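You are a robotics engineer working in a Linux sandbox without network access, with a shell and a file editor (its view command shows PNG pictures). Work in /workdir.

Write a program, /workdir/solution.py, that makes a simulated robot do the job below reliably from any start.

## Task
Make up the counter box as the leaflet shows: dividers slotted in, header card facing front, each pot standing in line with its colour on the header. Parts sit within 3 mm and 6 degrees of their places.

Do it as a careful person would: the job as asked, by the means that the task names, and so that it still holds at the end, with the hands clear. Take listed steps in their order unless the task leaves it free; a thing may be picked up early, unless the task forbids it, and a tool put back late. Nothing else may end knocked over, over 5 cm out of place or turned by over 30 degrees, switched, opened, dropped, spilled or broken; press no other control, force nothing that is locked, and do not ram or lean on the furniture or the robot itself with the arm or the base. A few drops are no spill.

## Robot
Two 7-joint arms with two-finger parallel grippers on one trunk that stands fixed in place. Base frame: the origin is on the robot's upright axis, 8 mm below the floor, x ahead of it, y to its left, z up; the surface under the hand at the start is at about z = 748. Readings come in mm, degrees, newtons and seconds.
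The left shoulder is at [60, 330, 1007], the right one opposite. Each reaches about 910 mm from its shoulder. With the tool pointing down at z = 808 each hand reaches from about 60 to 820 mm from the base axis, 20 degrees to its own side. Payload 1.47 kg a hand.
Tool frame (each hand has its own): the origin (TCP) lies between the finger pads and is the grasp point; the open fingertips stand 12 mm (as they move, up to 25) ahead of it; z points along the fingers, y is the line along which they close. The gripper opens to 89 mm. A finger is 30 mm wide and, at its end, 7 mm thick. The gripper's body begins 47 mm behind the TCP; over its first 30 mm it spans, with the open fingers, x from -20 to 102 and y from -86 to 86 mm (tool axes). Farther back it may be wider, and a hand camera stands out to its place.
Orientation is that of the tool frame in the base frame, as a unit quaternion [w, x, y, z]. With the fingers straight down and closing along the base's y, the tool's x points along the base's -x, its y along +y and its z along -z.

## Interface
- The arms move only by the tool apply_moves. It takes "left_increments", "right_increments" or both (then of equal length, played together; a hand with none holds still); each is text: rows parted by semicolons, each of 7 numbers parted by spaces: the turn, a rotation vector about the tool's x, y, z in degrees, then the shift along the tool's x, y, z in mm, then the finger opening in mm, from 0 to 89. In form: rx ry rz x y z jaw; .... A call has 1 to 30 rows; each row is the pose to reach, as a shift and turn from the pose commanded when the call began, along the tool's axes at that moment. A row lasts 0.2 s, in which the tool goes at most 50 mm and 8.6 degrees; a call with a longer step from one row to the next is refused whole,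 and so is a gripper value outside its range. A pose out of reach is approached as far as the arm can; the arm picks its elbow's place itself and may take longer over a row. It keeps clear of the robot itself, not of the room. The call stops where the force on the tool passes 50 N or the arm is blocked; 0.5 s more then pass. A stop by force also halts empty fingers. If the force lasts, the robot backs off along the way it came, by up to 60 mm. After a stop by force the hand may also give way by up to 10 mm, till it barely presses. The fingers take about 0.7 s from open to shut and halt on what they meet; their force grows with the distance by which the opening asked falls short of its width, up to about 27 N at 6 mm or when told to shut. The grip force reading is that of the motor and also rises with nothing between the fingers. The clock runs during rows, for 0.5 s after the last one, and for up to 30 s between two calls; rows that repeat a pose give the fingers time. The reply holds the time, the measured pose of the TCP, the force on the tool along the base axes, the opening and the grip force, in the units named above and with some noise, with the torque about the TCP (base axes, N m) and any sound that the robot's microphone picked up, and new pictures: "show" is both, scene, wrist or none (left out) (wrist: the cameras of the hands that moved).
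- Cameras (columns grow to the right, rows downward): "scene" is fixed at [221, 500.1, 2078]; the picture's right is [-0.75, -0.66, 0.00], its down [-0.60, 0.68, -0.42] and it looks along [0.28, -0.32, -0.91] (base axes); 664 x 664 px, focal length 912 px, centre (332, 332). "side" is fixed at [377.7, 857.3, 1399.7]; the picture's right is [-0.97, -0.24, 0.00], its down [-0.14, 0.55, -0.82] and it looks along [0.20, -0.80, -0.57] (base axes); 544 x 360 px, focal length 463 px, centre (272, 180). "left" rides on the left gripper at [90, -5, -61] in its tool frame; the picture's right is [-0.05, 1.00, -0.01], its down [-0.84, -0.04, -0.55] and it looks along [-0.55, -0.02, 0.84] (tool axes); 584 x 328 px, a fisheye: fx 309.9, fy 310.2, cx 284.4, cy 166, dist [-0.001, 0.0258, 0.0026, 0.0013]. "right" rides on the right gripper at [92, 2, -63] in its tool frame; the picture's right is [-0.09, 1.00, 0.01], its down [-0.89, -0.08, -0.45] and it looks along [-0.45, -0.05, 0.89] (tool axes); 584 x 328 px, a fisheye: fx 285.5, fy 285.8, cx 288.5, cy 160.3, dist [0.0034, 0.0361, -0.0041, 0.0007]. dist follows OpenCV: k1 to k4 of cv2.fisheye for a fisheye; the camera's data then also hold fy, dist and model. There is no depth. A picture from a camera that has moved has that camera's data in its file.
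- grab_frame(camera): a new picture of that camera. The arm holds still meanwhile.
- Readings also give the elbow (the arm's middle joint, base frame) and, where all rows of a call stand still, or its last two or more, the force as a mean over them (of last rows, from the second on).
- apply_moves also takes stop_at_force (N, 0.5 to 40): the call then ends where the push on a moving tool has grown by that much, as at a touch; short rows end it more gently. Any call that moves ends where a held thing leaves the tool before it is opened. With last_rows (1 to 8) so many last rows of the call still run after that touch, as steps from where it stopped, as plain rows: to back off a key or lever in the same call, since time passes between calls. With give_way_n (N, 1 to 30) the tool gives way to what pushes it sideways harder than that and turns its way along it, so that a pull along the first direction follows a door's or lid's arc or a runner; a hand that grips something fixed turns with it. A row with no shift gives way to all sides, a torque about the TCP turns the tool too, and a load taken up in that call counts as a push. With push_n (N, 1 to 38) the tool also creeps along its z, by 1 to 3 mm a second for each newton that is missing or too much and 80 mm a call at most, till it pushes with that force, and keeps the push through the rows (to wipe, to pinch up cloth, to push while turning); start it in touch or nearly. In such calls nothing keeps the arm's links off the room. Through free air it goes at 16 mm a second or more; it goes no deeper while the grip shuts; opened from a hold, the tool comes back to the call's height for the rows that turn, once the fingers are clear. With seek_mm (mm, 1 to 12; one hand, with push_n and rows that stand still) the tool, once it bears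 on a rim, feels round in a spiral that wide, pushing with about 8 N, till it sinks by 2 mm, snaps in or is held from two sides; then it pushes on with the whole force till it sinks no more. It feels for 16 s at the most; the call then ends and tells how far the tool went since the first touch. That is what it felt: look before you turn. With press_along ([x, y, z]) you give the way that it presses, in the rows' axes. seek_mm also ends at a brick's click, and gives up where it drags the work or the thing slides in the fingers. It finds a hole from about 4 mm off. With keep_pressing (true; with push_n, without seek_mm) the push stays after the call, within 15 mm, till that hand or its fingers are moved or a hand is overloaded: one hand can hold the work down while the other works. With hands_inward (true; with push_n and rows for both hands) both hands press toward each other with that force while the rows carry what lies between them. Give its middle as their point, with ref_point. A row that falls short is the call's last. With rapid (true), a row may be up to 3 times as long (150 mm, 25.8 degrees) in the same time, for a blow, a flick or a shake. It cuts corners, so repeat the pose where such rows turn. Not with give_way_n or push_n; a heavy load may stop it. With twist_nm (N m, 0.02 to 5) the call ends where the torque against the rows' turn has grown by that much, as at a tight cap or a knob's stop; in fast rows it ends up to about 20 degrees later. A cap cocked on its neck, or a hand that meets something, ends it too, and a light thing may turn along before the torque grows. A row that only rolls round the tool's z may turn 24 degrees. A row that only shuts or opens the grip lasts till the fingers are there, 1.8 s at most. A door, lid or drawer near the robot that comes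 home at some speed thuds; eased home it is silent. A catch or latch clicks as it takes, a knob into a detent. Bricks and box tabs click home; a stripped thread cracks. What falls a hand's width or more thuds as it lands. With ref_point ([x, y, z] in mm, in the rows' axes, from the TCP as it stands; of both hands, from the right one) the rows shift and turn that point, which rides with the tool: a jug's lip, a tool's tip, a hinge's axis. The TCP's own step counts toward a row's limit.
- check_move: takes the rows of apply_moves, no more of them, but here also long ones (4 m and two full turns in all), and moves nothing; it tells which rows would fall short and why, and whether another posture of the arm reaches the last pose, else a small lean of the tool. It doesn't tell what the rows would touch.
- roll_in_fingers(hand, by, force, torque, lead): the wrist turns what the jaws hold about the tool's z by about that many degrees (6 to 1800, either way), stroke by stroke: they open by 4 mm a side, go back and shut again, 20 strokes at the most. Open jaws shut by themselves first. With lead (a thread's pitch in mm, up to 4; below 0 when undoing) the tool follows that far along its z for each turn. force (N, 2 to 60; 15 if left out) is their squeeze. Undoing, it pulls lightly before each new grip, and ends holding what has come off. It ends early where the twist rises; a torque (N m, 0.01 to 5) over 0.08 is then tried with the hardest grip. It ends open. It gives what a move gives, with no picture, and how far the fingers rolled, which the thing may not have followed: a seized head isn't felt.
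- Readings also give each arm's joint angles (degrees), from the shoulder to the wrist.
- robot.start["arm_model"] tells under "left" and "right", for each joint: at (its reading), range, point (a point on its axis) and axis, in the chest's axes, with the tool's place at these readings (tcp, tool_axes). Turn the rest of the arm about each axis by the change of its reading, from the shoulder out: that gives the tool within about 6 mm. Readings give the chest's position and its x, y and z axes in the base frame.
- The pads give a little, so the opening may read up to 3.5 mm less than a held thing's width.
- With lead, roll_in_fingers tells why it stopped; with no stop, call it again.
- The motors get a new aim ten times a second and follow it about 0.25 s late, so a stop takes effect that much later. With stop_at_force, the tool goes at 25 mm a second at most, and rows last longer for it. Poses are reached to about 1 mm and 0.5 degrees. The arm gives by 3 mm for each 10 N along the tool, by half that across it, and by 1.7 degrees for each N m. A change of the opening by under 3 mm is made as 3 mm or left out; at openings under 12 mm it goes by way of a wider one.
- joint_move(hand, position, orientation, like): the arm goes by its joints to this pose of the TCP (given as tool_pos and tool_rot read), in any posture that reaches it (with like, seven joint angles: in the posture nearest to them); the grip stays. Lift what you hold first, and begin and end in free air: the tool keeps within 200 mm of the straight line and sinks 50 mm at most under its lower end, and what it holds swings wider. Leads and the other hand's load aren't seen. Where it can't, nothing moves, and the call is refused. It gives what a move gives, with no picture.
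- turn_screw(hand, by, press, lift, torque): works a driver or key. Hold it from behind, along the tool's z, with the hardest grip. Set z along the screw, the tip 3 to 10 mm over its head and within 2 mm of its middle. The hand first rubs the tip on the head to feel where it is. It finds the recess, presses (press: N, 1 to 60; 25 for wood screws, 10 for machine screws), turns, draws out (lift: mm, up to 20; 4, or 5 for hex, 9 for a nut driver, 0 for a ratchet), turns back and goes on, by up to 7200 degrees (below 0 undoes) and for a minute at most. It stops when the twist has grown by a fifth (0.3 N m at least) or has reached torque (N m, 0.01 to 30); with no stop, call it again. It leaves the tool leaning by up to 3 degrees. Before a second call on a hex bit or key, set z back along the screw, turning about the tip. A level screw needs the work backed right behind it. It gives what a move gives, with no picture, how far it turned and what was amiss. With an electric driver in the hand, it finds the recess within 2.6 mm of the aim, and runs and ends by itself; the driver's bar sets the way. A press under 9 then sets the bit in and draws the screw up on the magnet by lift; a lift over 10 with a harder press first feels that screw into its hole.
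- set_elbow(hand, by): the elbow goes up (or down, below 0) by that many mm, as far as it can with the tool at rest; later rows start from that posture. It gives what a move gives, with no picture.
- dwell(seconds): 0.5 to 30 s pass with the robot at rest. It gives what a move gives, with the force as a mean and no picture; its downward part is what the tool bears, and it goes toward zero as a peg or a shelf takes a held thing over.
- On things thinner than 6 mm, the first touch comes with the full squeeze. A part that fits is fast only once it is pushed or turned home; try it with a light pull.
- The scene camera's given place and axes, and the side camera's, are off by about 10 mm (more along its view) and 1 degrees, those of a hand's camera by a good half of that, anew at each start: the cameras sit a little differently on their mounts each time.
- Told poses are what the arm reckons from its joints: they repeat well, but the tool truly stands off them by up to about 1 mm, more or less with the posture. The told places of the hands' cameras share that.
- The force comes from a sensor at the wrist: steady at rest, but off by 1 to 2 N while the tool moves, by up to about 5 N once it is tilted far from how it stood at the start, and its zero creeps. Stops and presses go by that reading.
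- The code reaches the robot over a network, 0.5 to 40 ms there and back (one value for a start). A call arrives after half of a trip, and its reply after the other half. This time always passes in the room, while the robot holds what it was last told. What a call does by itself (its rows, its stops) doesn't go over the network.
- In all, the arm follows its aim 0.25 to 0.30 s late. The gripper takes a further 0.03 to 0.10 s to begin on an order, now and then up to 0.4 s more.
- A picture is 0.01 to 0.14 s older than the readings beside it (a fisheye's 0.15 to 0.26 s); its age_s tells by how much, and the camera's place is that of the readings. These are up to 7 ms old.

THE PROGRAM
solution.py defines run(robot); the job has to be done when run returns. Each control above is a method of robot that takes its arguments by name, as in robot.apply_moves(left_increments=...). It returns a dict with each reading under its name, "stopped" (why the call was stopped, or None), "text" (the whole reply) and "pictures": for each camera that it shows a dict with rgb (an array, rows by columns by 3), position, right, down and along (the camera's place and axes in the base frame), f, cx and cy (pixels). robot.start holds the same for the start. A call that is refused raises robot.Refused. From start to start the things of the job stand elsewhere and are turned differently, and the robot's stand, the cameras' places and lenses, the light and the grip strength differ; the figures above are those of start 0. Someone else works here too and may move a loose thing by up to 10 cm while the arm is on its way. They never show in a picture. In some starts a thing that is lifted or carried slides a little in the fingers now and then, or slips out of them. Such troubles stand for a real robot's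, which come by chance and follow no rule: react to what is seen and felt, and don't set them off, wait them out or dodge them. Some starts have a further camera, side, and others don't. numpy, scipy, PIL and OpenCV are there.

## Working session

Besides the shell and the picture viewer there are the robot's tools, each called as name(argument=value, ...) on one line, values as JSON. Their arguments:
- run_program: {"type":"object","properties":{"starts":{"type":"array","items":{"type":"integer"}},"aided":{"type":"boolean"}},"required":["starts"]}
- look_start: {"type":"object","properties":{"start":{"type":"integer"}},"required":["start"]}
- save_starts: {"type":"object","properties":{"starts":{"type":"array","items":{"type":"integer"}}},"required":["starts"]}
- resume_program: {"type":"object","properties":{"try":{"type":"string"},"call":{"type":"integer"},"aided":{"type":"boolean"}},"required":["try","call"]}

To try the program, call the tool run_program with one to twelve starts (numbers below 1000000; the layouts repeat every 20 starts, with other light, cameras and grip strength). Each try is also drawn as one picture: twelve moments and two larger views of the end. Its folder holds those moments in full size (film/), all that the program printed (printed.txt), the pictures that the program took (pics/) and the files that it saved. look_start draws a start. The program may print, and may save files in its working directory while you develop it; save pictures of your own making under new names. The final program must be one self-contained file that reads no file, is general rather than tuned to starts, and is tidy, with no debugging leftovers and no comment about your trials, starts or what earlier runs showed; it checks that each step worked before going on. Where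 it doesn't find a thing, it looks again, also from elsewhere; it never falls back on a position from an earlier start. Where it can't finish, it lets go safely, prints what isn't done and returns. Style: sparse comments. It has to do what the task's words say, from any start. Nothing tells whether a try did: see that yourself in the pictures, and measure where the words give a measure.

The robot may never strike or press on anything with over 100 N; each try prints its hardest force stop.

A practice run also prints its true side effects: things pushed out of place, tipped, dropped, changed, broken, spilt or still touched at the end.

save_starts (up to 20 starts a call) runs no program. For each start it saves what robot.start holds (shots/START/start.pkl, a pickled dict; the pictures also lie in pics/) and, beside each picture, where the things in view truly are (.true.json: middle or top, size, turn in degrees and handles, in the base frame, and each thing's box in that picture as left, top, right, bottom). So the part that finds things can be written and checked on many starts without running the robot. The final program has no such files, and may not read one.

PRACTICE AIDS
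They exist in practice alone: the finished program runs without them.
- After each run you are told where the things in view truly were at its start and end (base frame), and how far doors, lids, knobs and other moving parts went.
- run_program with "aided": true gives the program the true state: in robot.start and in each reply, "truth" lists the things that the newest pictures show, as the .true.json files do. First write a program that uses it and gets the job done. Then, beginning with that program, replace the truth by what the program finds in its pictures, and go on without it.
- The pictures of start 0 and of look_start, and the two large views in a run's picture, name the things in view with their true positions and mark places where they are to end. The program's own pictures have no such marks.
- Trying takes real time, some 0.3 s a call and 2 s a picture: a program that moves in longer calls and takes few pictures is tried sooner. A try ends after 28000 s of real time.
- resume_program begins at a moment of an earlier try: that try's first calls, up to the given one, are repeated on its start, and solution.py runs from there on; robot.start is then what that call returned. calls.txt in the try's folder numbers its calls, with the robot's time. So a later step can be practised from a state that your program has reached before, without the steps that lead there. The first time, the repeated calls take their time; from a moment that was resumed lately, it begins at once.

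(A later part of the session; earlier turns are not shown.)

```bash
cd /workdir && cat src/p2b_shapes.py src/p3_view.py
```

```text
# ---------------------------------------------------------------- shapes

# Box frame: middle of the liner's rim, x to the back, y to the left.
RIM, DEPTH, PITCH, ROW = 48.3, 41.7, 53.0, 26.5
LINER_IN, LINER_OUT = np.array([51.4, 130.6]), np.array([55.7, 134.9])
CHANNEL = 60.0
POT_RADIUS, POT_HEIGHT, LID_HEIGHT = 19.0, 58.0, 13.0
RACK_HEIGHT, RACK_FLOOR, RACK_PITCH = 18.0, 6.0, 36.0
HUES = {"red": 2.0, "gold": 41.0, "green": 140.0, "blue": 222.0, "purple": 278.0}


@dataclass(frozen=True)
class Kind:
    """A card. Its frame lies in the middle of its lower edge, x along it, z up."""
    name: str
    length: float
    height: float
    rack: tuple
    notches: tuple = ()

    @property
    def block(self):
        return block((-self.length / 2, self.length / 2), (-1.5, 1.5), (0, self.height))


LONG = Kind("long divider", 269.0, 38.0, (80.0, 22.0), (-79.5, -26.5, 26.5, 79.5))
SHORT = Kind("short divider", 110.0, 38.0, (45.0, 76.0), (0.0,))
HEADER = Kind("header card", 268.0, 125.0, (80.0, 22.0))


def block(x, y, z):
    return np.sort(np.array([x, y, z], float).T, axis=0)


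def rack_block(kind):
    return block((-kind.rack[0], kind.rack[0]), (-kind.rack[1], kind.rack[1]),
                 (-RACK_FLOOR, RACK_HEIGHT - RACK_FLOOR))


def lattice(*ranges, step):
    axes = [np.linspace(lo, hi, int(np.ceil((hi - lo) / step)) + 1) for lo, hi in ranges]
    return np.stack(np.meshgrid(*axes, indexing="ij"), -1).reshape(-1, len(ranges))


def corners(b):
    return np.array(list(itertools.product(*b.T)))


def block_distance(b, points):
    d = np.maximum(b[0] - points, points - b[1])
    return np.linalg.norm(np.maximum(d, 0), axis=-1) + np.minimum(d.max(-1), 0)


def finger_blocks(jaw):
    tip, half = tip_depth(jaw), jaw / 2
    return [block(x, (s * y0, s * y1), z) for s in (-1, 1) for x, y0, y1, z in (
        ((-15, 15), half, half + 7, (tip - 10, tip)),
        ((-15, 15), half, half + 13, (tip - 44, tip - 10)),
        ((-15, 15), half, half + 28, (tip - 60, tip - 44)),
        ((-8, 8), half, half + 47, (tip - 90, tip - 60)))]


BODY = [block((-38, 38), (-57, 57), (-160, -47)), block((-63, -38), (-23, 23), (-121, -81)),
        block((68, 112), (-22, 22), (-100, -52)), block((38, 68), (-10, 10), (-130, -90)),
        block((-50, 50), (-50, 50), (-270, -160))]


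def hand_points(jaw):
    return np.vstack([lattice(*b.T, step=8) for b in finger_blocks(jaw)]
                     + [lattice(*b.T, step=24) for b in BODY])


def blocked(eye, points, blocks):
    """Whether the line of sight to each point passes through one of the blocks."""
    hit = np.zeros(len(points), bool)
    d = points - eye
    d = np.where(np.abs(d) < 1e-6, 1e-6, d)
    for b in blocks:
        t = np.sort(((b + [[0.1], [-0.1]] - eye)[:, None] / d), axis=0)
        hit |= (t[0].max(1) < np.minimum(t[1].min(1), 1.0)) & (t[1].min(1) > 0)
    return hit


def segment(a, b, step):
    """Rows of point and direction along an edge."""
    a, b = np.array(a, float), np.array(b, float)
    count = max(1, round(np.linalg.norm(b - a) / step))
    points = a + np.outer((np.arange(count) + 0.5) / count, b - a)
    return np.hstack([points, np.tile(unit(b - a), (count, 1))])


def block_edges(b, step):
    return np.vstack([segment(p, q, step) for p, q in itertools.combinations(corners(b), 2)
                      if np.count_nonzero(p != q) == 1 and np.abs(p - q).max() > 4])


# ---------------------------------------------------------------- pictures

class View:
    """A picture with its camera; `arm.mount` corrects the told place of a hand camera."""

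    def __init__(self, picture, arm=None):
        u, _, vt = np.linalg.svd(np.column_stack([picture[k] for k in ("right", "down", "along")]))
        self.told = Pose(picture["position"], u @ vt)
        self.arm = arm
        self.tool, self.jaw = (arm.pose, arm.gap) if arm else (None, None)
        self.focal = np.array([picture["f"], picture.get("fy", picture["f"])])
        self.centre = np.array([picture["cx"], picture["cy"]])
        self.dist = np.array(picture["dist"]) if picture.get("model") == "fisheye" else None
        self.rgb = np.asarray(picture["rgb"], np.float32)
        self.size = np.array(self.rgb.shape[1::-1])
        self.cache = {}
        self.balance()
        self.free = np.ones(self.rgb.shape[:2], np.float32)
        if arm:
            for b in finger_blocks(self.jaw):
                outline = self.project(self.tool(lattice(*(b + [[-1.5], [1.5]]).T, step=15)))
                cv2.fillConvexPoly(self.free, cv2.convexHull(np.rint(outline).astype(np.int32)), 0)
            self.free = cv2.erode(self.free, np.ones((7, 7)))

    def balance(self):
        """Takes the grey table as white, then works out hue and saturation."""
        smooth = cv2.GaussianBlur(self.rgb, (0, 0), 0.8) + 2
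        pixels = smooth[::4, ::4].reshape(-1, 3)
        pixels = pixels[(pixels.min(1) > 45) & (pixels.max(1) < 245)]
        tint = np.log(pixels / pixels[:, 1:2]) if len(pixels) else np.zeros((1, 3))
        white = np.zeros(3)
        for width in (0.3, 0.2, 0.12, 0.08, 0.08):
            near = np.linalg.norm(tint - white, axis=1) < width
            if near.sum() > 50:
                white = np.median(tint[near], axis=0)
        self.colour = smooth / np.exp(white).astype(np.float32)
        self.hue, self.sat, self.value = cv2.split(cv2.cvtColor(self.colour, cv2.COLOR_RGB2HSV))

    @property
    def camera(self):
        return self.told.nudged(self.arm.mount[:3], self.arm.mount[3:]) if self.arm else self.told

    def project(self, points, camera=None):
        camera = camera or self.camera
        c = (np.asarray(points) - camera.p) @ camera.R
        if self.dist is None:
            return self.centre + self.focal * c[..., :2] / np.maximum(c[..., 2:], 1e-3)
        r = np.maximum(np.hypot(c[..., 0], c[..., 1]), 1e-9)
        t = np.arctan2(r, c[..., 2])
        bent = t * np.polyval(np.r_[self.dist[::-1], 1], np.minimum(t * t, 2.0))
        return self.centre + self.focal * c[..., :2] * (bent / r)[..., None]

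    def rays(self, uv):
        xy = (np.asarray(uv, float) - self.centre) / self.focal
        if self.dist is None:
            return unit(np.concatenate([xy, np.ones_like(xy[..., :1])], -1)) @ self.camera.R.T
        t = bent = np.linalg.norm(xy, axis=-1, keepdims=True)
        for _ in range(8):
            t = bent / np.polyval(np.r_[self.dist[::-1], 1], t * t)
        return np.concatenate([unit(xy) * np.sin(t), np.cos(t)], -1) @ self.camera.R.T

    def on_level(self, uv, z):
        d, eye = self.rays(uv), self.camera.p
        return eye + d * (z - eye[2]) / np.minimum(d[..., 2:], -1e-3)

    def inside(self, uv, margin=3):
        return np.all((uv >= margin) & (uv <= self.size - 1 - margin), axis=-1)

    def clear(self, uv):
        return self.inside(uv) & (self.sample(self.free, uv, cv2.INTER_NEAREST) > 0)

    def feature(self, function, *arguments):
        if (function, arguments) not in self.cache:
            self.cache[function, arguments] = function(self, *arguments).astype(np.float32)
        return self.cache[function, arguments]

    def blurred(self, width):
        if width not in self.cache:
            self.cache[width] = cv2.GaussianBlur(self.rgb, (0, 0), 0.7 * width)
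        return self.cache[width]

    @staticmethod
    def sample(image, uv, mode=cv2.INTER_LINEAR):
        flat = np.clip(uv, -10, 1e4).reshape(-1, 2).astype(np.float32)
        padded = np.pad(flat, ((0, -len(flat) % 1024), (0, 0))).reshape(-1, 1024, 2)
        out = cv2.remap(image, padded, None, mode, borderMode=cv2.BORDER_REPLICATE)
        return out.reshape(-1, *image.shape[2:])[:len(flat)].reshape(*uv.shape[:-1], *image.shape[2:])
```

```bash
cd /workdir && cat src/p4_match.py; cat exp.py st.py v.py; cat solution.py
```

```text
# ---------------------------------------------------------------- matching

def ramp(x, zero, one):
    return np.clip((x - zero) / (one - zero), 0, 1)


def hue_off(view, hue):
    return np.abs(wrap(view.hue - hue))


def brown(view):
    return ramp(hue_off(view, 32), 16, 10) * ramp(view.sat, 0.18, 0.36) * ramp(view.sat, 0.76, 0.66)


def warmth(view):
    return (view.colour[..., 0] - view.colour[..., 2]) * ramp(view.sat, 0.8, 0.7)


def dark(view):
    return ramp(view.value, 75, 50) * ramp(view.sat, 0.45, 0.3)


def painted(view, colour):
    low = 0.56 if colour == "gold" else 0.28
    width = 14 if colour == "gold" else 24
    return ramp(hue_off(view, HUES[colour]), width, width - 7) * ramp(view.sat, low, low + 0.1)


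def vivid(view):
    return np.max([painted(view, colour) for colour in HUES], axis=0)


def top_search(views, layers, yaws, level, area, cell=3.0):
    """Slides layers of (feature, height, points, weight) over the table; gives the best pose and score."""
    pad = max(np.linalg.norm(points, axis=1).max() for _, _, points, _ in layers) + 2 * cell
    r = int(np.ceil(pad / cell))
    xs, ys = (lo + cell * np.arange(-r, int((hi - lo) / cell) + r + 1) for lo, hi in area)
    grid = np.stack(np.meshgrid(xs, ys, indexing="ij"), -1)
    maps = {}
    for feature, z, _, _ in layers:
        if (feature, z) not in maps:
            total, seen = np.zeros((2, *grid.shape[:2]), np.float32)
            for view in views:
                uv = view.project(np.dstack([grid, np.full(grid.shape[:2], level + z)]))
                clear = view.clear(uv)
                total += view.sample(view.feature(feature), uv) * clear
                seen += clear
            maps[feature, z] = total / np.maximum(seen, 1)
    best = (None, -np.inf)
    for yaw in yaws:
        kernels = {key: np.zeros((2 * r + 1, 2 * r + 1), np.float32) for key in maps}
        for feature, z, points, weight in layers:
            at = np.rint(points @ turn(yaw * EZ)[:2, :2].T / cell).astype(int) + r
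            np.add.at(kernels[feature, z], tuple(at.T), weight / len(points))
        score = sum(cv2.matchTemplate(maps[key], kernels[key], cv2.TM_CCORR) for key in maps)
        i, j = np.unravel_index(score.argmax(), score.shape)
        if score[i, j] > best[1]:
            best = flat_pose(xs[i + r], ys[j + r], level, yaw), float(score[i, j])
    return best


def patch(x, y, hole=(0, 0)):
    points = lattice((-x, x), (-y, y), step=2.5)
    return points[(np.abs(points) >= hole).any(1)]


def around(point, reach):
    return [(v - reach, v + reach) for v in point[:2]]


def edge_normals(view, points, directions, camera=None):
    uv = view.project(points, camera)
    along = unit(view.project(points + 0.5 * directions, camera) - uv)
    return uv, along[..., ::-1] * [-1, 1]


def edge_strength(view, points, directions, width):
    uv, normal = edge_normals(view, points, directions)
    image = view.blurred(width)
    step = np.linalg.norm(view.sample(image, uv + width * normal) - view.sample(image, uv - width * normal), axis=-1)
    return step / (step + 30)


def visible_edges(view, pose, edges, blocks, others=()):
    """The edges that neither their own blocks, the `others` (pose, blocks) nor the fingers hide."""
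    eye, points = view.camera.p, pose(edges[:, :3])
    hidden = ~view.clear(view.project(points))
    for frame, parts in ((pose, blocks), *others):
        back = frame.inv()
        hidden |= blocked(back(eye), back(points), parts)
    return edges[~hidden]


def edge_search(views, pose, edges, blocks, spans, others=(), pivot=(0, 0, 0), extra=None):
    """Searches the pose that lays the model's edges on the pictures' edges.

    spans: half ranges of shift and turn about `pivot`, in the model's axes. Gives the pose and its mean score.
    """
    spans, pivot = np.array(spans, float), np.array(pivot, float)
    lever = np.array([np.linalg.norm(np.cross(edges[:, :3] - pivot, axis), axis=1).max() for axis in np.eye(3)])
    per_mm = np.r_[np.ones(3), np.degrees(1 / np.maximum(lever, 1))]
    free = np.count_nonzero(spans)
    step = max(1.0, (np.prod(2 * (spans / per_mm)[spans > 0]) / 5000) ** (1 / free))
    score = 0.0
    while step > 0.12:
        axes = [np.arange(-np.ceil(s / (step * k)), np.ceil(s / (step * k)) + 0.5) * step * k
                for s, k in zip(spans, per_mm)]
        tries = np.stack(np.meshgrid(*axes, indexing="ij"), -1).reshape(-1, 6)
        R = pose.R @ turn(tries[:, 3:])
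        p = pose(tries[:, :3] + pivot) - R @ pivot
        total, count = np.zeros(len(tries)), 0
        for view in views:
            seen = visible_edges(view, pose, edges, blocks, others)
            if len(seen):
                pixel = np.linalg.norm(pose.p - view.camera.p) / view.focal[0]
                width = max(1.0, round(1.4 * step / pixel) / 2)
                points = p[:, None] + seen[:, :3] @ R.transpose(0, 2, 1)
                total += edge_strength(view, points, seen[:, 3:] @ R.transpose(0, 2, 1), width).sum(1)
                count += len(seen)
        total /= max(count, 1)
        if extra:
            total += extra(p, R)
        best = total.argmax()
        pose, score = Pose(p[best], R[best]), total[best]
        spans, step = np.where(spans > 0, 1.99 * step * per_mm, 0), step / 2
    return pose, score


def trace(view, image, points, directions, brighter, reach, camera=None):
    """Finds, across each edge, the steepest rise of `image` towards the brighter side."""
    uv, normal = edge_normals(view, points, directions, camera)
    normal *= np.sign(np.sum((view.project(points + 0.5 * brighter, camera) - uv) * normal, -1))[:, None]
    s = np.arange(-reach - 1, reach + 1.01, 0.25)
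    values = view.sample(image, uv[:, None] + s[:, None] * normal[:, None], cv2.INTER_CUBIC)
    rise = values[:, 4:] - values[:, :-4]
    k = np.clip(rise.argmax(1), 1, rise.shape[1] - 2)
    before, peak, after = (rise[np.arange(len(k)), k + d] for d in (-1, 0, 1))
    at = s[k + 2] + 0.25 * np.clip(0.5 * (before - after) / np.minimum(before - 2 * peak + after, -1e-6), -1, 1)
    found = uv + at[:, None] * normal
    return found, normal, (peak > 6) & (peak >= before) & (peak >= after) & view.clear(found)


# ---------------------------------------------------------------- the box

def liner_edges():
    """Rows of point, direction, brighter side and facing for the top of the liner."""
    rows = []
    for s in (-1, 1):
        for out, along, runs, gaps in (
                (s * EX, EY, [k * PITCH + d for k in range(-2, 3) for d in np.linspace(-16, 16, 5)], LONG.notches),
                (s * EY, EX, [d for d in np.linspace(-45, 45, 14) if abs(d) > 8], (0.0,))):
            inner, outer = out * np.r_[LINER_IN, 0], out * np.r_[LINER_OUT, 0]
            for d in runs:
                rows.append([outer + d * along, along, -out, 0 * EZ])
                rows.append([inner + d * along, along, out, -out])
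            for d, e in itertools.product(gaps, (-1, 1)):
                rows.append([(inner + outer) / 2 + (d + 4.8 * e) * along, out, e * along, 0 * EZ])
    return np.array(rows)


LINER = liner_edges()
OUTLINE = np.abs(LINER[:, 0, :2] / LINER_OUT).max(1) > 0.999
BOX_LAYERS = [(brown, 0, patch(53, 132, (30, 110)), 0.7), (brown, 0, patch(30, 110), 0.3),
              (brown, 0, patch(69, 148, (58, 137)), -1.0)]


@dataclass
class Lock:
    """The liner as traced in one picture, and the box's pose as that camera alone has it."""
    view: View
    box: Pose
    points: np.ndarray
    found: np.ndarray
    normals: np.ndarray

    def misfit(self, box, camera):
        return np.sum((self.view.project(box(self.points), camera) - self.found) * self.normals, -1)


def lock_box(view, guess, reaches=(14, 7, 3, 2, 1.5), others=()):
    camera, box, lock = view.camera, guess, None
    for reach in reaches:
        points, directions, brighter, facing = (LINER[:, k] @ box.R.T for k in range(4))
        points = points + box.p
        image = view.feature(warmth) if reach > 4 else view.blurred(0.7)[..., 0].copy()
        found, normals, ok = trace(view, image, points, directions, brighter, reach, camera)
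        ok &= OUTLINE if reach > 4 else ~facing.any(1) | (np.sum(unit(camera.p - points) * facing, 1) > 0.15)
        for frame, parts in others:
            ok &= ~blocked(frame.inv()(camera.p), frame.inv()(points), parts)
        if ok.sum() < 25:
            return None
        lock = Lock(view, box, LINER[ok, 0], found[ok], normals[ok])
        start = guess.inv() @ box
        fit = least_squares(lambda x: np.r_[lock.misfit(guess.nudged(x[:3], x[3:]), camera), x[:3] / 40, x[3:] / 2],
                            np.r_[start.p, rotvec(start.R)], loss="soft_l1" if reach > 4 else "cauchy",
                            f_scale=0.5, max_nfev=30)
        box = lock.box = guess.nudged(fit.x[:3], fit.x[3:])
    good = np.abs(lock.misfit(box, camera)) < 0.8
    lengthwise = np.abs(LINER[ok, 2, 1]) > 0.5
    if good.mean() < 0.7 or min((good & lengthwise).sum(), (good & ~lengthwise).sum()) < 8:
        return None
    return Lock(view, box, lock.points[good], lock.found[good], lock.normals[good])


def calibrate(locks):
    """The level box and the camera mount that fit one hand's pictures best."""
    def misfit(x):
        box, mount, slips = flat_pose(*x[:4]), x[4:10], x[10:].reshape(-1, 3)
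        parts = [lock.misfit(box, lock.view.told.nudged(mount[:3], mount[3:]).shifted(slip))
                 for lock, slip in zip(locks, slips)]
        return np.r_[np.concatenate(parts), mount[:3] / 4, mount[3:] / 0.5, slips.ravel() / 0.15]

    first = locks[0].box
    x = least_squares(misfit, np.r_[first.p, first.yaw, locks[0].view.arm.mount, np.zeros(3 * len(locks))]).x
    return flat_pose(*x[:4]), x[4:10]
import sys,pickle,glob
sys.path.insert(0,'/workdir')
for f in sorted(glob.glob('/workdir/src/p*.py')):
    exec(compile(open(f).read(),f,'exec'),globals())
np.set_printoptions(precision=2,suppress=True,linewidth=200)
LOG=[]
def say(a,tag=''):
    r=a.reply; p=a.pose
    extra={k:v for k,v in r.items() if not k.startswith(('left_','right_','chest')) and k not in('text','clock','stopped','truth','pictures','arm_model') and 'allow a turn' not in k and not k.startswith('stopped')}
    print(tag,a.name[0],r['clock'],p.p,'err',p.p-a.aim.p,'F',a.read('wrist_force'),'T',a.read('torque'),'gap',a.gap,a.read('finger_force'),'slack %.0f'%a.slack(p),[int(j) for j in a.read('joint angles')],(r['stopped'] or '')[:90],extra or '')
def snap(robot,cam,tag='',arms=()):
    r=robot.grab_frame(camera=cam); p=dict(r['pictures'][cam]); p.update(tag=tag,cam=cam,truth=r.get('truth'),arms={a.name:(a.pose.p,a.pose.R,a.gap) for a in arms}); LOG.append(p); return p
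def truth(robot,name,cam='side'):
    t=snap(robot,cam,name)['truth']
    print('   TRUTH',name,[([int(c) for c in x['centre']],x['yaw'],x['tilt'],x['foot_top_z']) for x in t if name in x['name']])
def save(): pickle.dump(LOG,open('log.pkl','wb'))
from exp import *
import json
def load(s):
    d=pickle.load(open(f'/workdir/shots/{s}/start.pkl','rb')); T={}
    for f in glob.glob(f'/workdir/shots/{s}/pics/*.true.json'):
        for t in json.load(open(f))['things']: T[(t['name'],tuple(t['centre']))]=t
    return d,list(T.values())
if __name__=='__main__':
    S={}
    for s in range(20):
        d,T=load(s)
        for cam,p in d['pictures'].items():
            v=View(p)
            def add(k,X):
                uv=v.project(np.array([X],float))
                if v.inside(uv)[0]:
                    S.setdefault(k,[]).append([v.sample(i,uv,cv2.INTER_NEAREST)[0] for i in (v.hue,v.sat,v.value)])
            for t in T:
                c=np.array(t['centre'])
                if cam in('left','right'):
                  if 'pot' in t['name']: add(t['name'],c+[0,0,29])
                  if 'long' in t['name']:
                    e=turn(t['yaw']*EZ)
                    add('long',c+e@[110,0,5]); add('rack',c+e@[0,12,-7]); add('floor',c+[-120,0,-19]); add('table',c+[-280,0,-25])
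                  if 'head' in t['name']:
                    e=turn(t['yaw']*EZ); add('black',c+e@[0,0,-25])
                    for k in range(5): add(f'patch{k}',c+e@[53*(k-2),0,20])
    for k,v in S.items():
        v=np.array(v); v[:,0]=(v[:,0]+30)%360-30
        print(k,len(v),*[np.percentile(v[:,i],[5,20,50,80,95]).round(2) for i in range(3)])
import sys,pickle,cv2,numpy as np
L=pickle.load(open(sys.argv[1]+'/log.pkl','rb'))
tags=sys.argv[2:]
P=[p for p in L if p['tag'] in tags or (not tags and p['cam'] in('left','right'))]
ims=[]
for p in P:
    im=cv2.resize(p['rgb'][...,::-1],(800,450),interpolation=cv2.INTER_CUBIC); cv2.putText(im,p['cam']+' '+p['tag'],(3,14),0,.5,(0,255,255),1); ims.append(im)
if len(ims)%2: ims.append(ims[0]*0)
cv2.imwrite('tmp/a.png',np.vstack([np.hstack(ims[i:i+2]) for i in range(0,len(ims),2)]))
import sys
sys.path.insert(0,'/workdir')
from exp import *
def grip(off,lean,depth,jaw=3):
    Rt=tool_rot(0,lean); return Pose(np.array([off,0,-depth])-Rt[:,2]*tip_depth(jaw),Rt)
def run(robot):
    print([k for k in robot.start if not k.startswith(('left','right'))])
    L,R=Arm(robot,'left'),Arm(robot,'right')
    box=flat_pose(611.7,85.3,796.4,-4.36)
    L.move(Pose([480,330,950],tool_rot(-20,10)))
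    R.move(Pose([520,-120,930],tool_rot(20,10)))
    card=flat_pose(727,-124,792,0)
    g=grip(-26,20,15)
    pick=card@g
    R.move(pick.shifted(EZ*80),jaw=20); say(R,'over'); snap(robot,'right','over',(L,R))
    R.settle(pick.shifted(EZ*80))
    R.move(pick,step=20); say(R,'at')
    R.set_jaw(0); say(R,'shut'); snap(robot,'right','shut',(L,R))
    R.move(pick.shifted(EZ*80),step=15,rest=2); say(R,'lift'); truth(robot,'short'); snap(robot,'right','lift',(L,R))
    seat=box@flat_pose(0,79.5,-4,0)@g
    R.move(seat.shifted(EZ*70)); R.settle(seat.shifted(EZ*70)); say(R,'hover'); snap(robot,'right','hover',(L,R))
    L.move(Pose([560,340,880],tool_rot(-90,75))); say(L); snap(robot,'left','helper',(L,R))
    for dx,dy in ((2.5,0),(-2.5,0),(0,2),(0,0)):
        s=seat.shifted(box.R@[dx,dy,0])
        R.move(s.shifted(EZ*48)); R.settle(s.shifted(EZ*48))
        R.move(s.shifted(EZ*30),step=3,stop_at_force=10); say(R,f'try {dx} {dy}')
        if (dx,dy)!=(0,0): R.move(s.shifted(EZ*48))
    R.move(seat.shifted(-EZ*3),step=4,stop_at_force=10); say(R,'down'); truth(robot,'short')
    R.set_jaw(14); say(R,'open')
    R.move(seat.shifted(EZ*70)); truth(robot,'short'); snap(robot,'right','done',(L,R))
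    # pot
    g=grip(0,15,11,38)
    pick=flat_pose(629,-125,806,0)@g
    R.move(pick.shifted(EZ*80),jaw=60); snap(robot,'right','potover',(L,R)); R.move(pick,step=20); R.set_jaw(0); say(R,'potshut'); 
    R.move(pick.shifted(EZ*70),rest=2); say(R,'potlift'); snap(robot,'right','potlift',(L,R)); truth(robot,'red')
    seat=box@flat_pose(25.7,106,16.3,0)@g
    R.move(seat.shifted(EZ*70)); R.settle(seat.shifted(EZ*70)); R.move(seat.shifted(EZ*8),step=15); R.settle(seat.shifted(EZ*8))
    R.move(seat.shifted(-EZ*4),step=2,stop_at_force=3); say(R,'potdown'); truth(robot,'red')
    R.set_jaw(46); R.move(R.aim.shifted(EZ*70),step=20); truth(robot,'red'); print(seat@g.inv()).p if 0 else print((seat@g.inv()).p)
    snap(robot,'right','potdone',(L,R))
    R.move(Pose([480,-250,950],tool_rot(20,10)))
    save()
```

```bash
cd /workdir && cat src/p1_base.py src/p2_arm.py; cat t1.py
```

```text
"""Make up the counter box: long divider, four short dividers, ten pots, header card."""
import itertools
from dataclasses import dataclass, field

import cv2
import numpy as np
from scipy.optimize import least_squares
from scipy.spatial.transform import Rotation

EX, EY, EZ = np.eye(3)
OTHER = {"left": "right", "right": "left"}


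class Trouble(Exception):
    """A step that did not work."""


# ---------------------------------------------------------------- geometry

def turn(rotvec):
    return Rotation.from_rotvec(rotvec, degrees=True).as_matrix()


def rotvec(R):
    return Rotation.from_matrix(R).as_rotvec(degrees=True)


def unit(v):
    return v / np.maximum(np.linalg.norm(v, axis=-1, keepdims=True), 1e-9)


def heading(v):
    return np.degrees(np.arctan2(v[1], v[0]))


def wrap(angle, period=360.0):
    return (angle + period / 2) % period - period / 2


class Pose:
    def __init__(self, p=(0, 0, 0), R=np.eye(3)):
        self.p, self.R = np.array(p, float), np.array(R, float)

    def __matmul__(self, other):
        return Pose(self.p + self.R @ other.p, self.R @ other.R)

    def __call__(self, points):
        return np.asarray(points, float) @ self.R.T + self.p

    def inv(self):
        return Pose(-self.R.T @ self.p, self.R.T)

    def shifted(self, d):
        return Pose(self.p + d, self.R)

    def nudged(self, shift, rot=(0, 0, 0)):
        return self @ Pose(shift, turn(rot))

    def towards(self, other, t):
        return Pose(self.p + t * (other.p - self.p), self.R @ turn(t * rotvec(self.R.T @ other.R)))

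    def gap(self, other):
        return np.linalg.norm(other.p - self.p), np.linalg.norm(rotvec(self.R.T @ other.R))

    @property
    def yaw(self):
        return heading(self.R[:, 0])


def flat_pose(x, y, z, yaw):
    return Pose((x, y, z), turn(yaw * EZ))


def tool_rot(yaw, lean=0.0):
    """Fingers down, the camera on the side `yaw`, the tips leaning that way by `lean`."""
    return turn(yaw * EZ) @ turn(-lean * EY) @ np.diag([1.0, -1.0, -1.0])


def tip_depth(jaw):
    """How far the fingertips stand ahead of the TCP; the fingers swing on links."""
    return np.sqrt(55.0 ** 2 - (jaw / 2 - 9.0) ** 2) - 30.0


# ---------------------------------------------------------------- arms

STRETCH = 648.9           # shoulder to wrist, arm straight
WRIST_BACK, WRIST_SIDE = 246.7, 76.0
OPEN = 89.0


class Arm:
    """Moves one hand through absolute poses and keeps track of the commanded one."""

    def __init__(self, robot, name):
        self.robot, self.name, self.reply = robot, name, robot.start
        self.side = 1.0 if name == "left" else -1.0
        model = robot.start["arm_model"][name]
        self.shoulder = np.array(robot.start["chest position"]) + model["point"][0]
        self.roll_sense = np.sign(np.dot(model["axis"][6], model["tool_axes"][2]))
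        self.aim, self.jaw = self.pose, min(self.gap, OPEN)
        self.mount = np.zeros(6)

    def read(self, key):
        return self.reply[f"{self.name}_{key}"]

    @property
    def pose(self):
        w, x, y, z = self.read("tool_rot")
        return Pose(self.read("tool_pos"), Rotation.from_quat([x, y, z, w]).as_matrix())

    @property
    def gap(self):
        return self.read("finger_gap")

    @property
    def force(self):
        return np.array(self.read("wrist_force"))

    def slack(self, pose):
        """Reach that is left over at this pose of the tool, in mm."""
        d = pose.p - self.shoulder
        along = d @ pose.R[:, 2]
        across = np.sqrt(max(d @ d - along ** 2, 0.0))
        return STRETCH - np.hypot(along - WRIST_BACK, across - WRIST_SIDE)

    def play(self, rows, **options):
        """Runs (pose, jaw) rows; returns why they were stopped, if they were."""
        for first in range(0, len(rows), 30):
            part, back = rows[first:first + 30], self.aim.inv()
            steps = [(back @ pose, jaw) for pose, jaw in part]
            text = ";".join(" ".join(f"{v:.4f}" for v in (*rotvec(s.R), *s.p, jaw)) for s, jaw in steps)
            try:
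                self.reply = self.robot.apply_moves(**{f"{self.name}_increments": text}, **options)
            except self.robot.Refused as refusal:
                raise Trouble(f"a move was refused: {refusal}") from None
            self.aim, self.jaw = part[-1]
            stopped = self.reply["stopped"] or next((k for k in self.reply if "out of reach" in k), None)
            if stopped:
                self.aim = self.pose
                return stopped
        return None

    def rows(self, path, jaw=None, step=45.0, angle=8.0):
        jaw, here, rows = self.jaw if jaw is None else jaw, self.aim, []
        for goal in path:
            far, turned = here.gap(goal)
            count = max(1, int(np.ceil(max(far / step, turned / angle))))
            rows += [(here.towards(goal, k / count), jaw) for k in range(1, count + 1)]
            here = goal
        return rows

    def move(self, *path, jaw=None, step=45.0, angle=8.0, rest=0, **options):
        rows = self.rows(path, jaw, step, angle)
        return self.play(rows + rows[-1:] * rest, **options)

    def roll(self, angle):
        count = int(np.ceil(abs(angle) / 20))
        return self.play([(self.aim.nudged((0, 0, 0), EZ * angle * k / count), self.jaw)
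                          for k in range(1, count + 1)])

    def centre_wrist(self):
        self.roll(-self.roll_sense * self.read("joint angles")[6])

    def set_jaw(self, jaw):
        return self.play([(self.aim, jaw)] * 2)

    def settle(self, goal):
        """Takes out what the joints' friction leaves over."""
        for _ in range(4):
            now = self.pose
            far, turned = now.gap(goal)
            if far < 0.4 and turned < 0.2 or far > 5:
                break
            self.move(self.aim.towards(self.aim @ now.inv() @ goal, 0.6))
        self.aim = goal
from st import *
import time
class FR:
    def __init__(s,d): s.start=d
out={}
for s in range(20):
    d,T=load(s); rb=FR(d); arms={h:Arm(rb,h) for h in('left','right')}
    t0=time.time()
    V=[View(p,arms.get(c)) for c,p in d['pictures'].items()]
    table=min(t['foot_top_z'][0] for t in T)
    box,sc=top_search(V,BOX_LAYERS,np.arange(-40,41,2),745+RIM,((400,850),(-500,450)))
    t1=time.time(); o=''
    for v in V:
        l=lock_box(v,box)
        o+=' | none' if l is None else f' | {l.box.p.round(0)} {l.box.yaw:.1f} n{len(l.points)}'
        if l is not None and v.arm and s not in out: out[s]=(l.box.p[0],l.box.p[1],table+RIM,l.box.yaw)
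    out.setdefault(s,(box.p[0],box.p[1],table+RIM,box.yaw))
    print(s,table+RIM,box.p[:2],round(box.yaw),round(sc,2),f'{t1-t0:.1f}s {time.time()-t1:.1f}s',o)
pickle.dump(out,open('tmp/boxes.pkl','wb'))
```

View /workdir/start0/pics/000_scene.png

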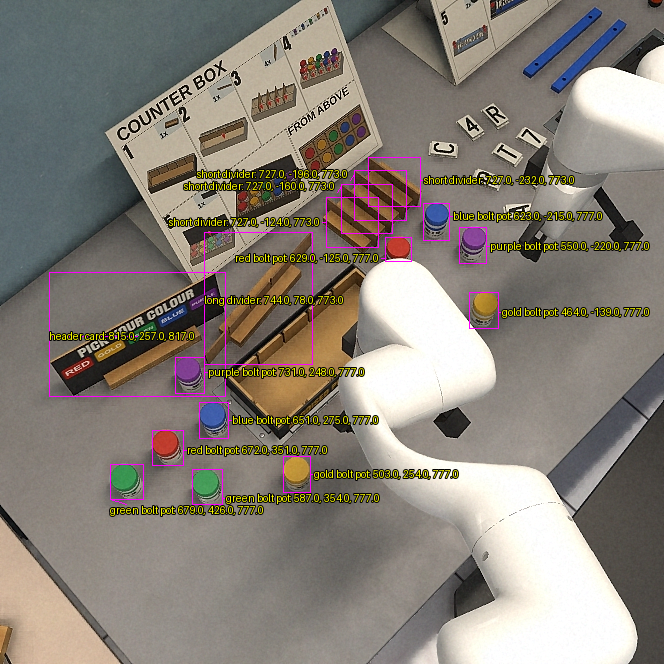

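```bash
cd /workdir && python v.py runs/007_start0 over shut lift hover helper done potover potlift potdone; cat runs/007_start0/printed.txt
```

```text
['stopped', 'text', 'clock', 'chest position', 'chest axes', 'truth', 'pictures', 'arm_model']
over r 77.2 [ 692.1 -124.1  880. ] err [-0.53 -0.1  -0.01] F [-0.2, -0.1, -0.1] T [0.01, -0.02, 0.02] gap 20.0 0.1 slack 129 [35, 31, -19, 96, 5, 34, 16]  
at r 81.8 [ 693.  -124.8  799.2] err [ 0.37 -0.8  -0.81] F [-0.2, -0.3, 0.0] T [0.06, -0.02, 0.02] gap 20.0 0.0 slack 136 [33, 39, -16, 98, 7, 24, 16]  
shut r 82.9 [ 692.8 -124.4  799.8] err [ 0.17 -0.4  -0.21] F [-0.1, -0.1, 0.1] T [0.07, -0.02, 0.02] gap 2.9 24.2 slack 136 [33, 39, -16, 98, 7, 24, 16]  
lift r 85.1 [ 692.6 -123.8  880. ] err [-0.03  0.2  -0.01] F [-0.2, -0.1, -0.2] T [0.01, -0.03, 0.0] gap 2.9 23.1 slack 129 [35, 31, -18, 96, 4, 34, 17]  
   TRUTH short [([727, -123, 854], -180.0, 0, [835.0, 873.0]), ([727, -160, 773], -180.0, 0, [754.0, 792.0]), ([727, -196, 773], -180.0, 0, [754.0, 792.0]), ([727, -232, 773], 180.0, 0, [754.0, 792.0])]
hover r 91.9 [583.5 167.4 869.7] err [ 0.03  0.22 -0.71] F [0.0, 0.0, 0.1] T [0.01, 0.01, 0.01] gap 2.9 24.0 slack 49 [59, 49, -19, 68, -1, 52, 53]  
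 l 94.9 [561.  340.5 879.6] err [ 1.   0.5 -0.4] F [-0.5, 0.3, 0.2] T [0.0, -0.02, 0.08] gap 16.0 0.0 slack 154 [-13, 40, -17, 98, 67, 104, -146]  
try 2.5 0 r 103.0 [585.2 167.5 840.3] err [0. 0. 0.] F [-1.5, 0.1, 0.4] T [-0.01, 0.01, 0.01] gap 2.9 24.3 slack 52 [60, 51, -20, 69, 0, 48, 53] stopped in row 6 (right hand): the force on the tool changed by as much as was asked; the  
try -2.5 0 r 109.5 [581.2 168.3 842.6] err [0. 0. 0.] F [-0.1, 0.0, 0.3] T [0.01, 0.0, 0.01] gap 2.9 23.8 slack 54 [60, 50, -20, 70, 0, 48, 53] stopped in row 6 (right hand): the force on the tool changed by as much as was asked; the  
try 0 2 r 117.6 [583.8 168.1 840. ] err [0. 0. 0.] F [-0.2, -0.8, 0.3] T [-0.02, 0.03, 0.02] gap 2.9 23.8 slack 53 [60, 51, -20, 69, 0, 48, 53] stopped in row 6 (right hand): the force on the tool changed by as much as was asked; the  
try 0 0 r 124.0 [582.9 166.8 830. ] err [-0.57 -0.38 -0.41] F [0.0, 0.0, 0.0] T [0.01, 0.0, 0.02] gap 2.9 23.9 slack 53 [60, 52, -20, 69, 0, 47, 54]  
down r 126.4 [583.5 166.6 800.8] err [ 0.03 -0.58  3.39] F [-2.5, -2.3, 5.0] T [-0.09, -0.09, 0.0] gap 2.9 23.6 slack 56 [60, 54, -20, 70, 0, 44, 54]  
   TRUTH short [([618, 165, 774], 176.0, 0, [755.0, 793.0]), ([727, -160, 773], -180.0, 0, [754.0, 792.0]), ([727, -196, 773], -180.0, 0, [754.0, 792.0]), ([727, -232, 773], 180.0, 0, [754.0, 792.0])]
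open r 128.4 [583.4 166.6 800.8] err [-0.07 -0.58  3.39] F [-0.2, 0.1, 0.2] T [-0.01, 0.01, 0.0] gap 14.0 0.0 slack 56 [60, 54, -20, 70, 0, 44, 54]  
   TRUTH short [([618, 165, 774], 176.0, 0, [755.0, 793.0]), ([727, -160, 773], -180.0, 0, [754.0, 792.0]), ([727, -196, 773], -180.0, 0, [754.0, 792.0]), ([727, -232, 773], 180.0, 0, [754.0, 792.0])]
potshut r 134.7 [ 621.3 -126.   819.1] err [-1.47 -1.    0.84] F [-0.1, 0.2, 0.3] T [-0.03, 0.01, 0.0] gap 37.3 27.1 slack 183 [39, 28, -19, 111, 6, 28, 18]  
potlift r 136.1 [ 621.7 -125.3  888.6] err [-1.07 -0.3   0.34] F [0.0, -0.1, -0.3] T [0.02, 0.02, 0.01] gap 37.3 26.9 slack 172 [40, 21, -21, 108, 3, 37, 20]  
   TRUTH red [([672, 351, 777], -114.0, 0, [748.0, 806.0]), ([629, -125, 847], -72.0, 0, [818.0, 876.0])]
potdown r 141.3 [640.3 164.  862.5] err [0. 0. 0.] F [-0.5, -0.4, 1.8] T [-0.01, -0.01, 0.0] gap 37.3 26.1 slack 8 [49, 64, -15, 40, 2, 64, 47] stopped in row 3 (right hand): the force on the tool changed by as much as was asked; the  
   TRUTH red [([672, 351, 777], -114.0, 0, [748.0, 806.0]), ([648, 164, 822], -76.0, 2, [792.0, 852.0])]
   TRUTH red [([672, 351, 777], -114.0, 0, [748.0, 806.0]), ([648, 163, 822], -76.0, 0, [793.0, 851.0])]
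[645.38 189.04 812.7 ]
```

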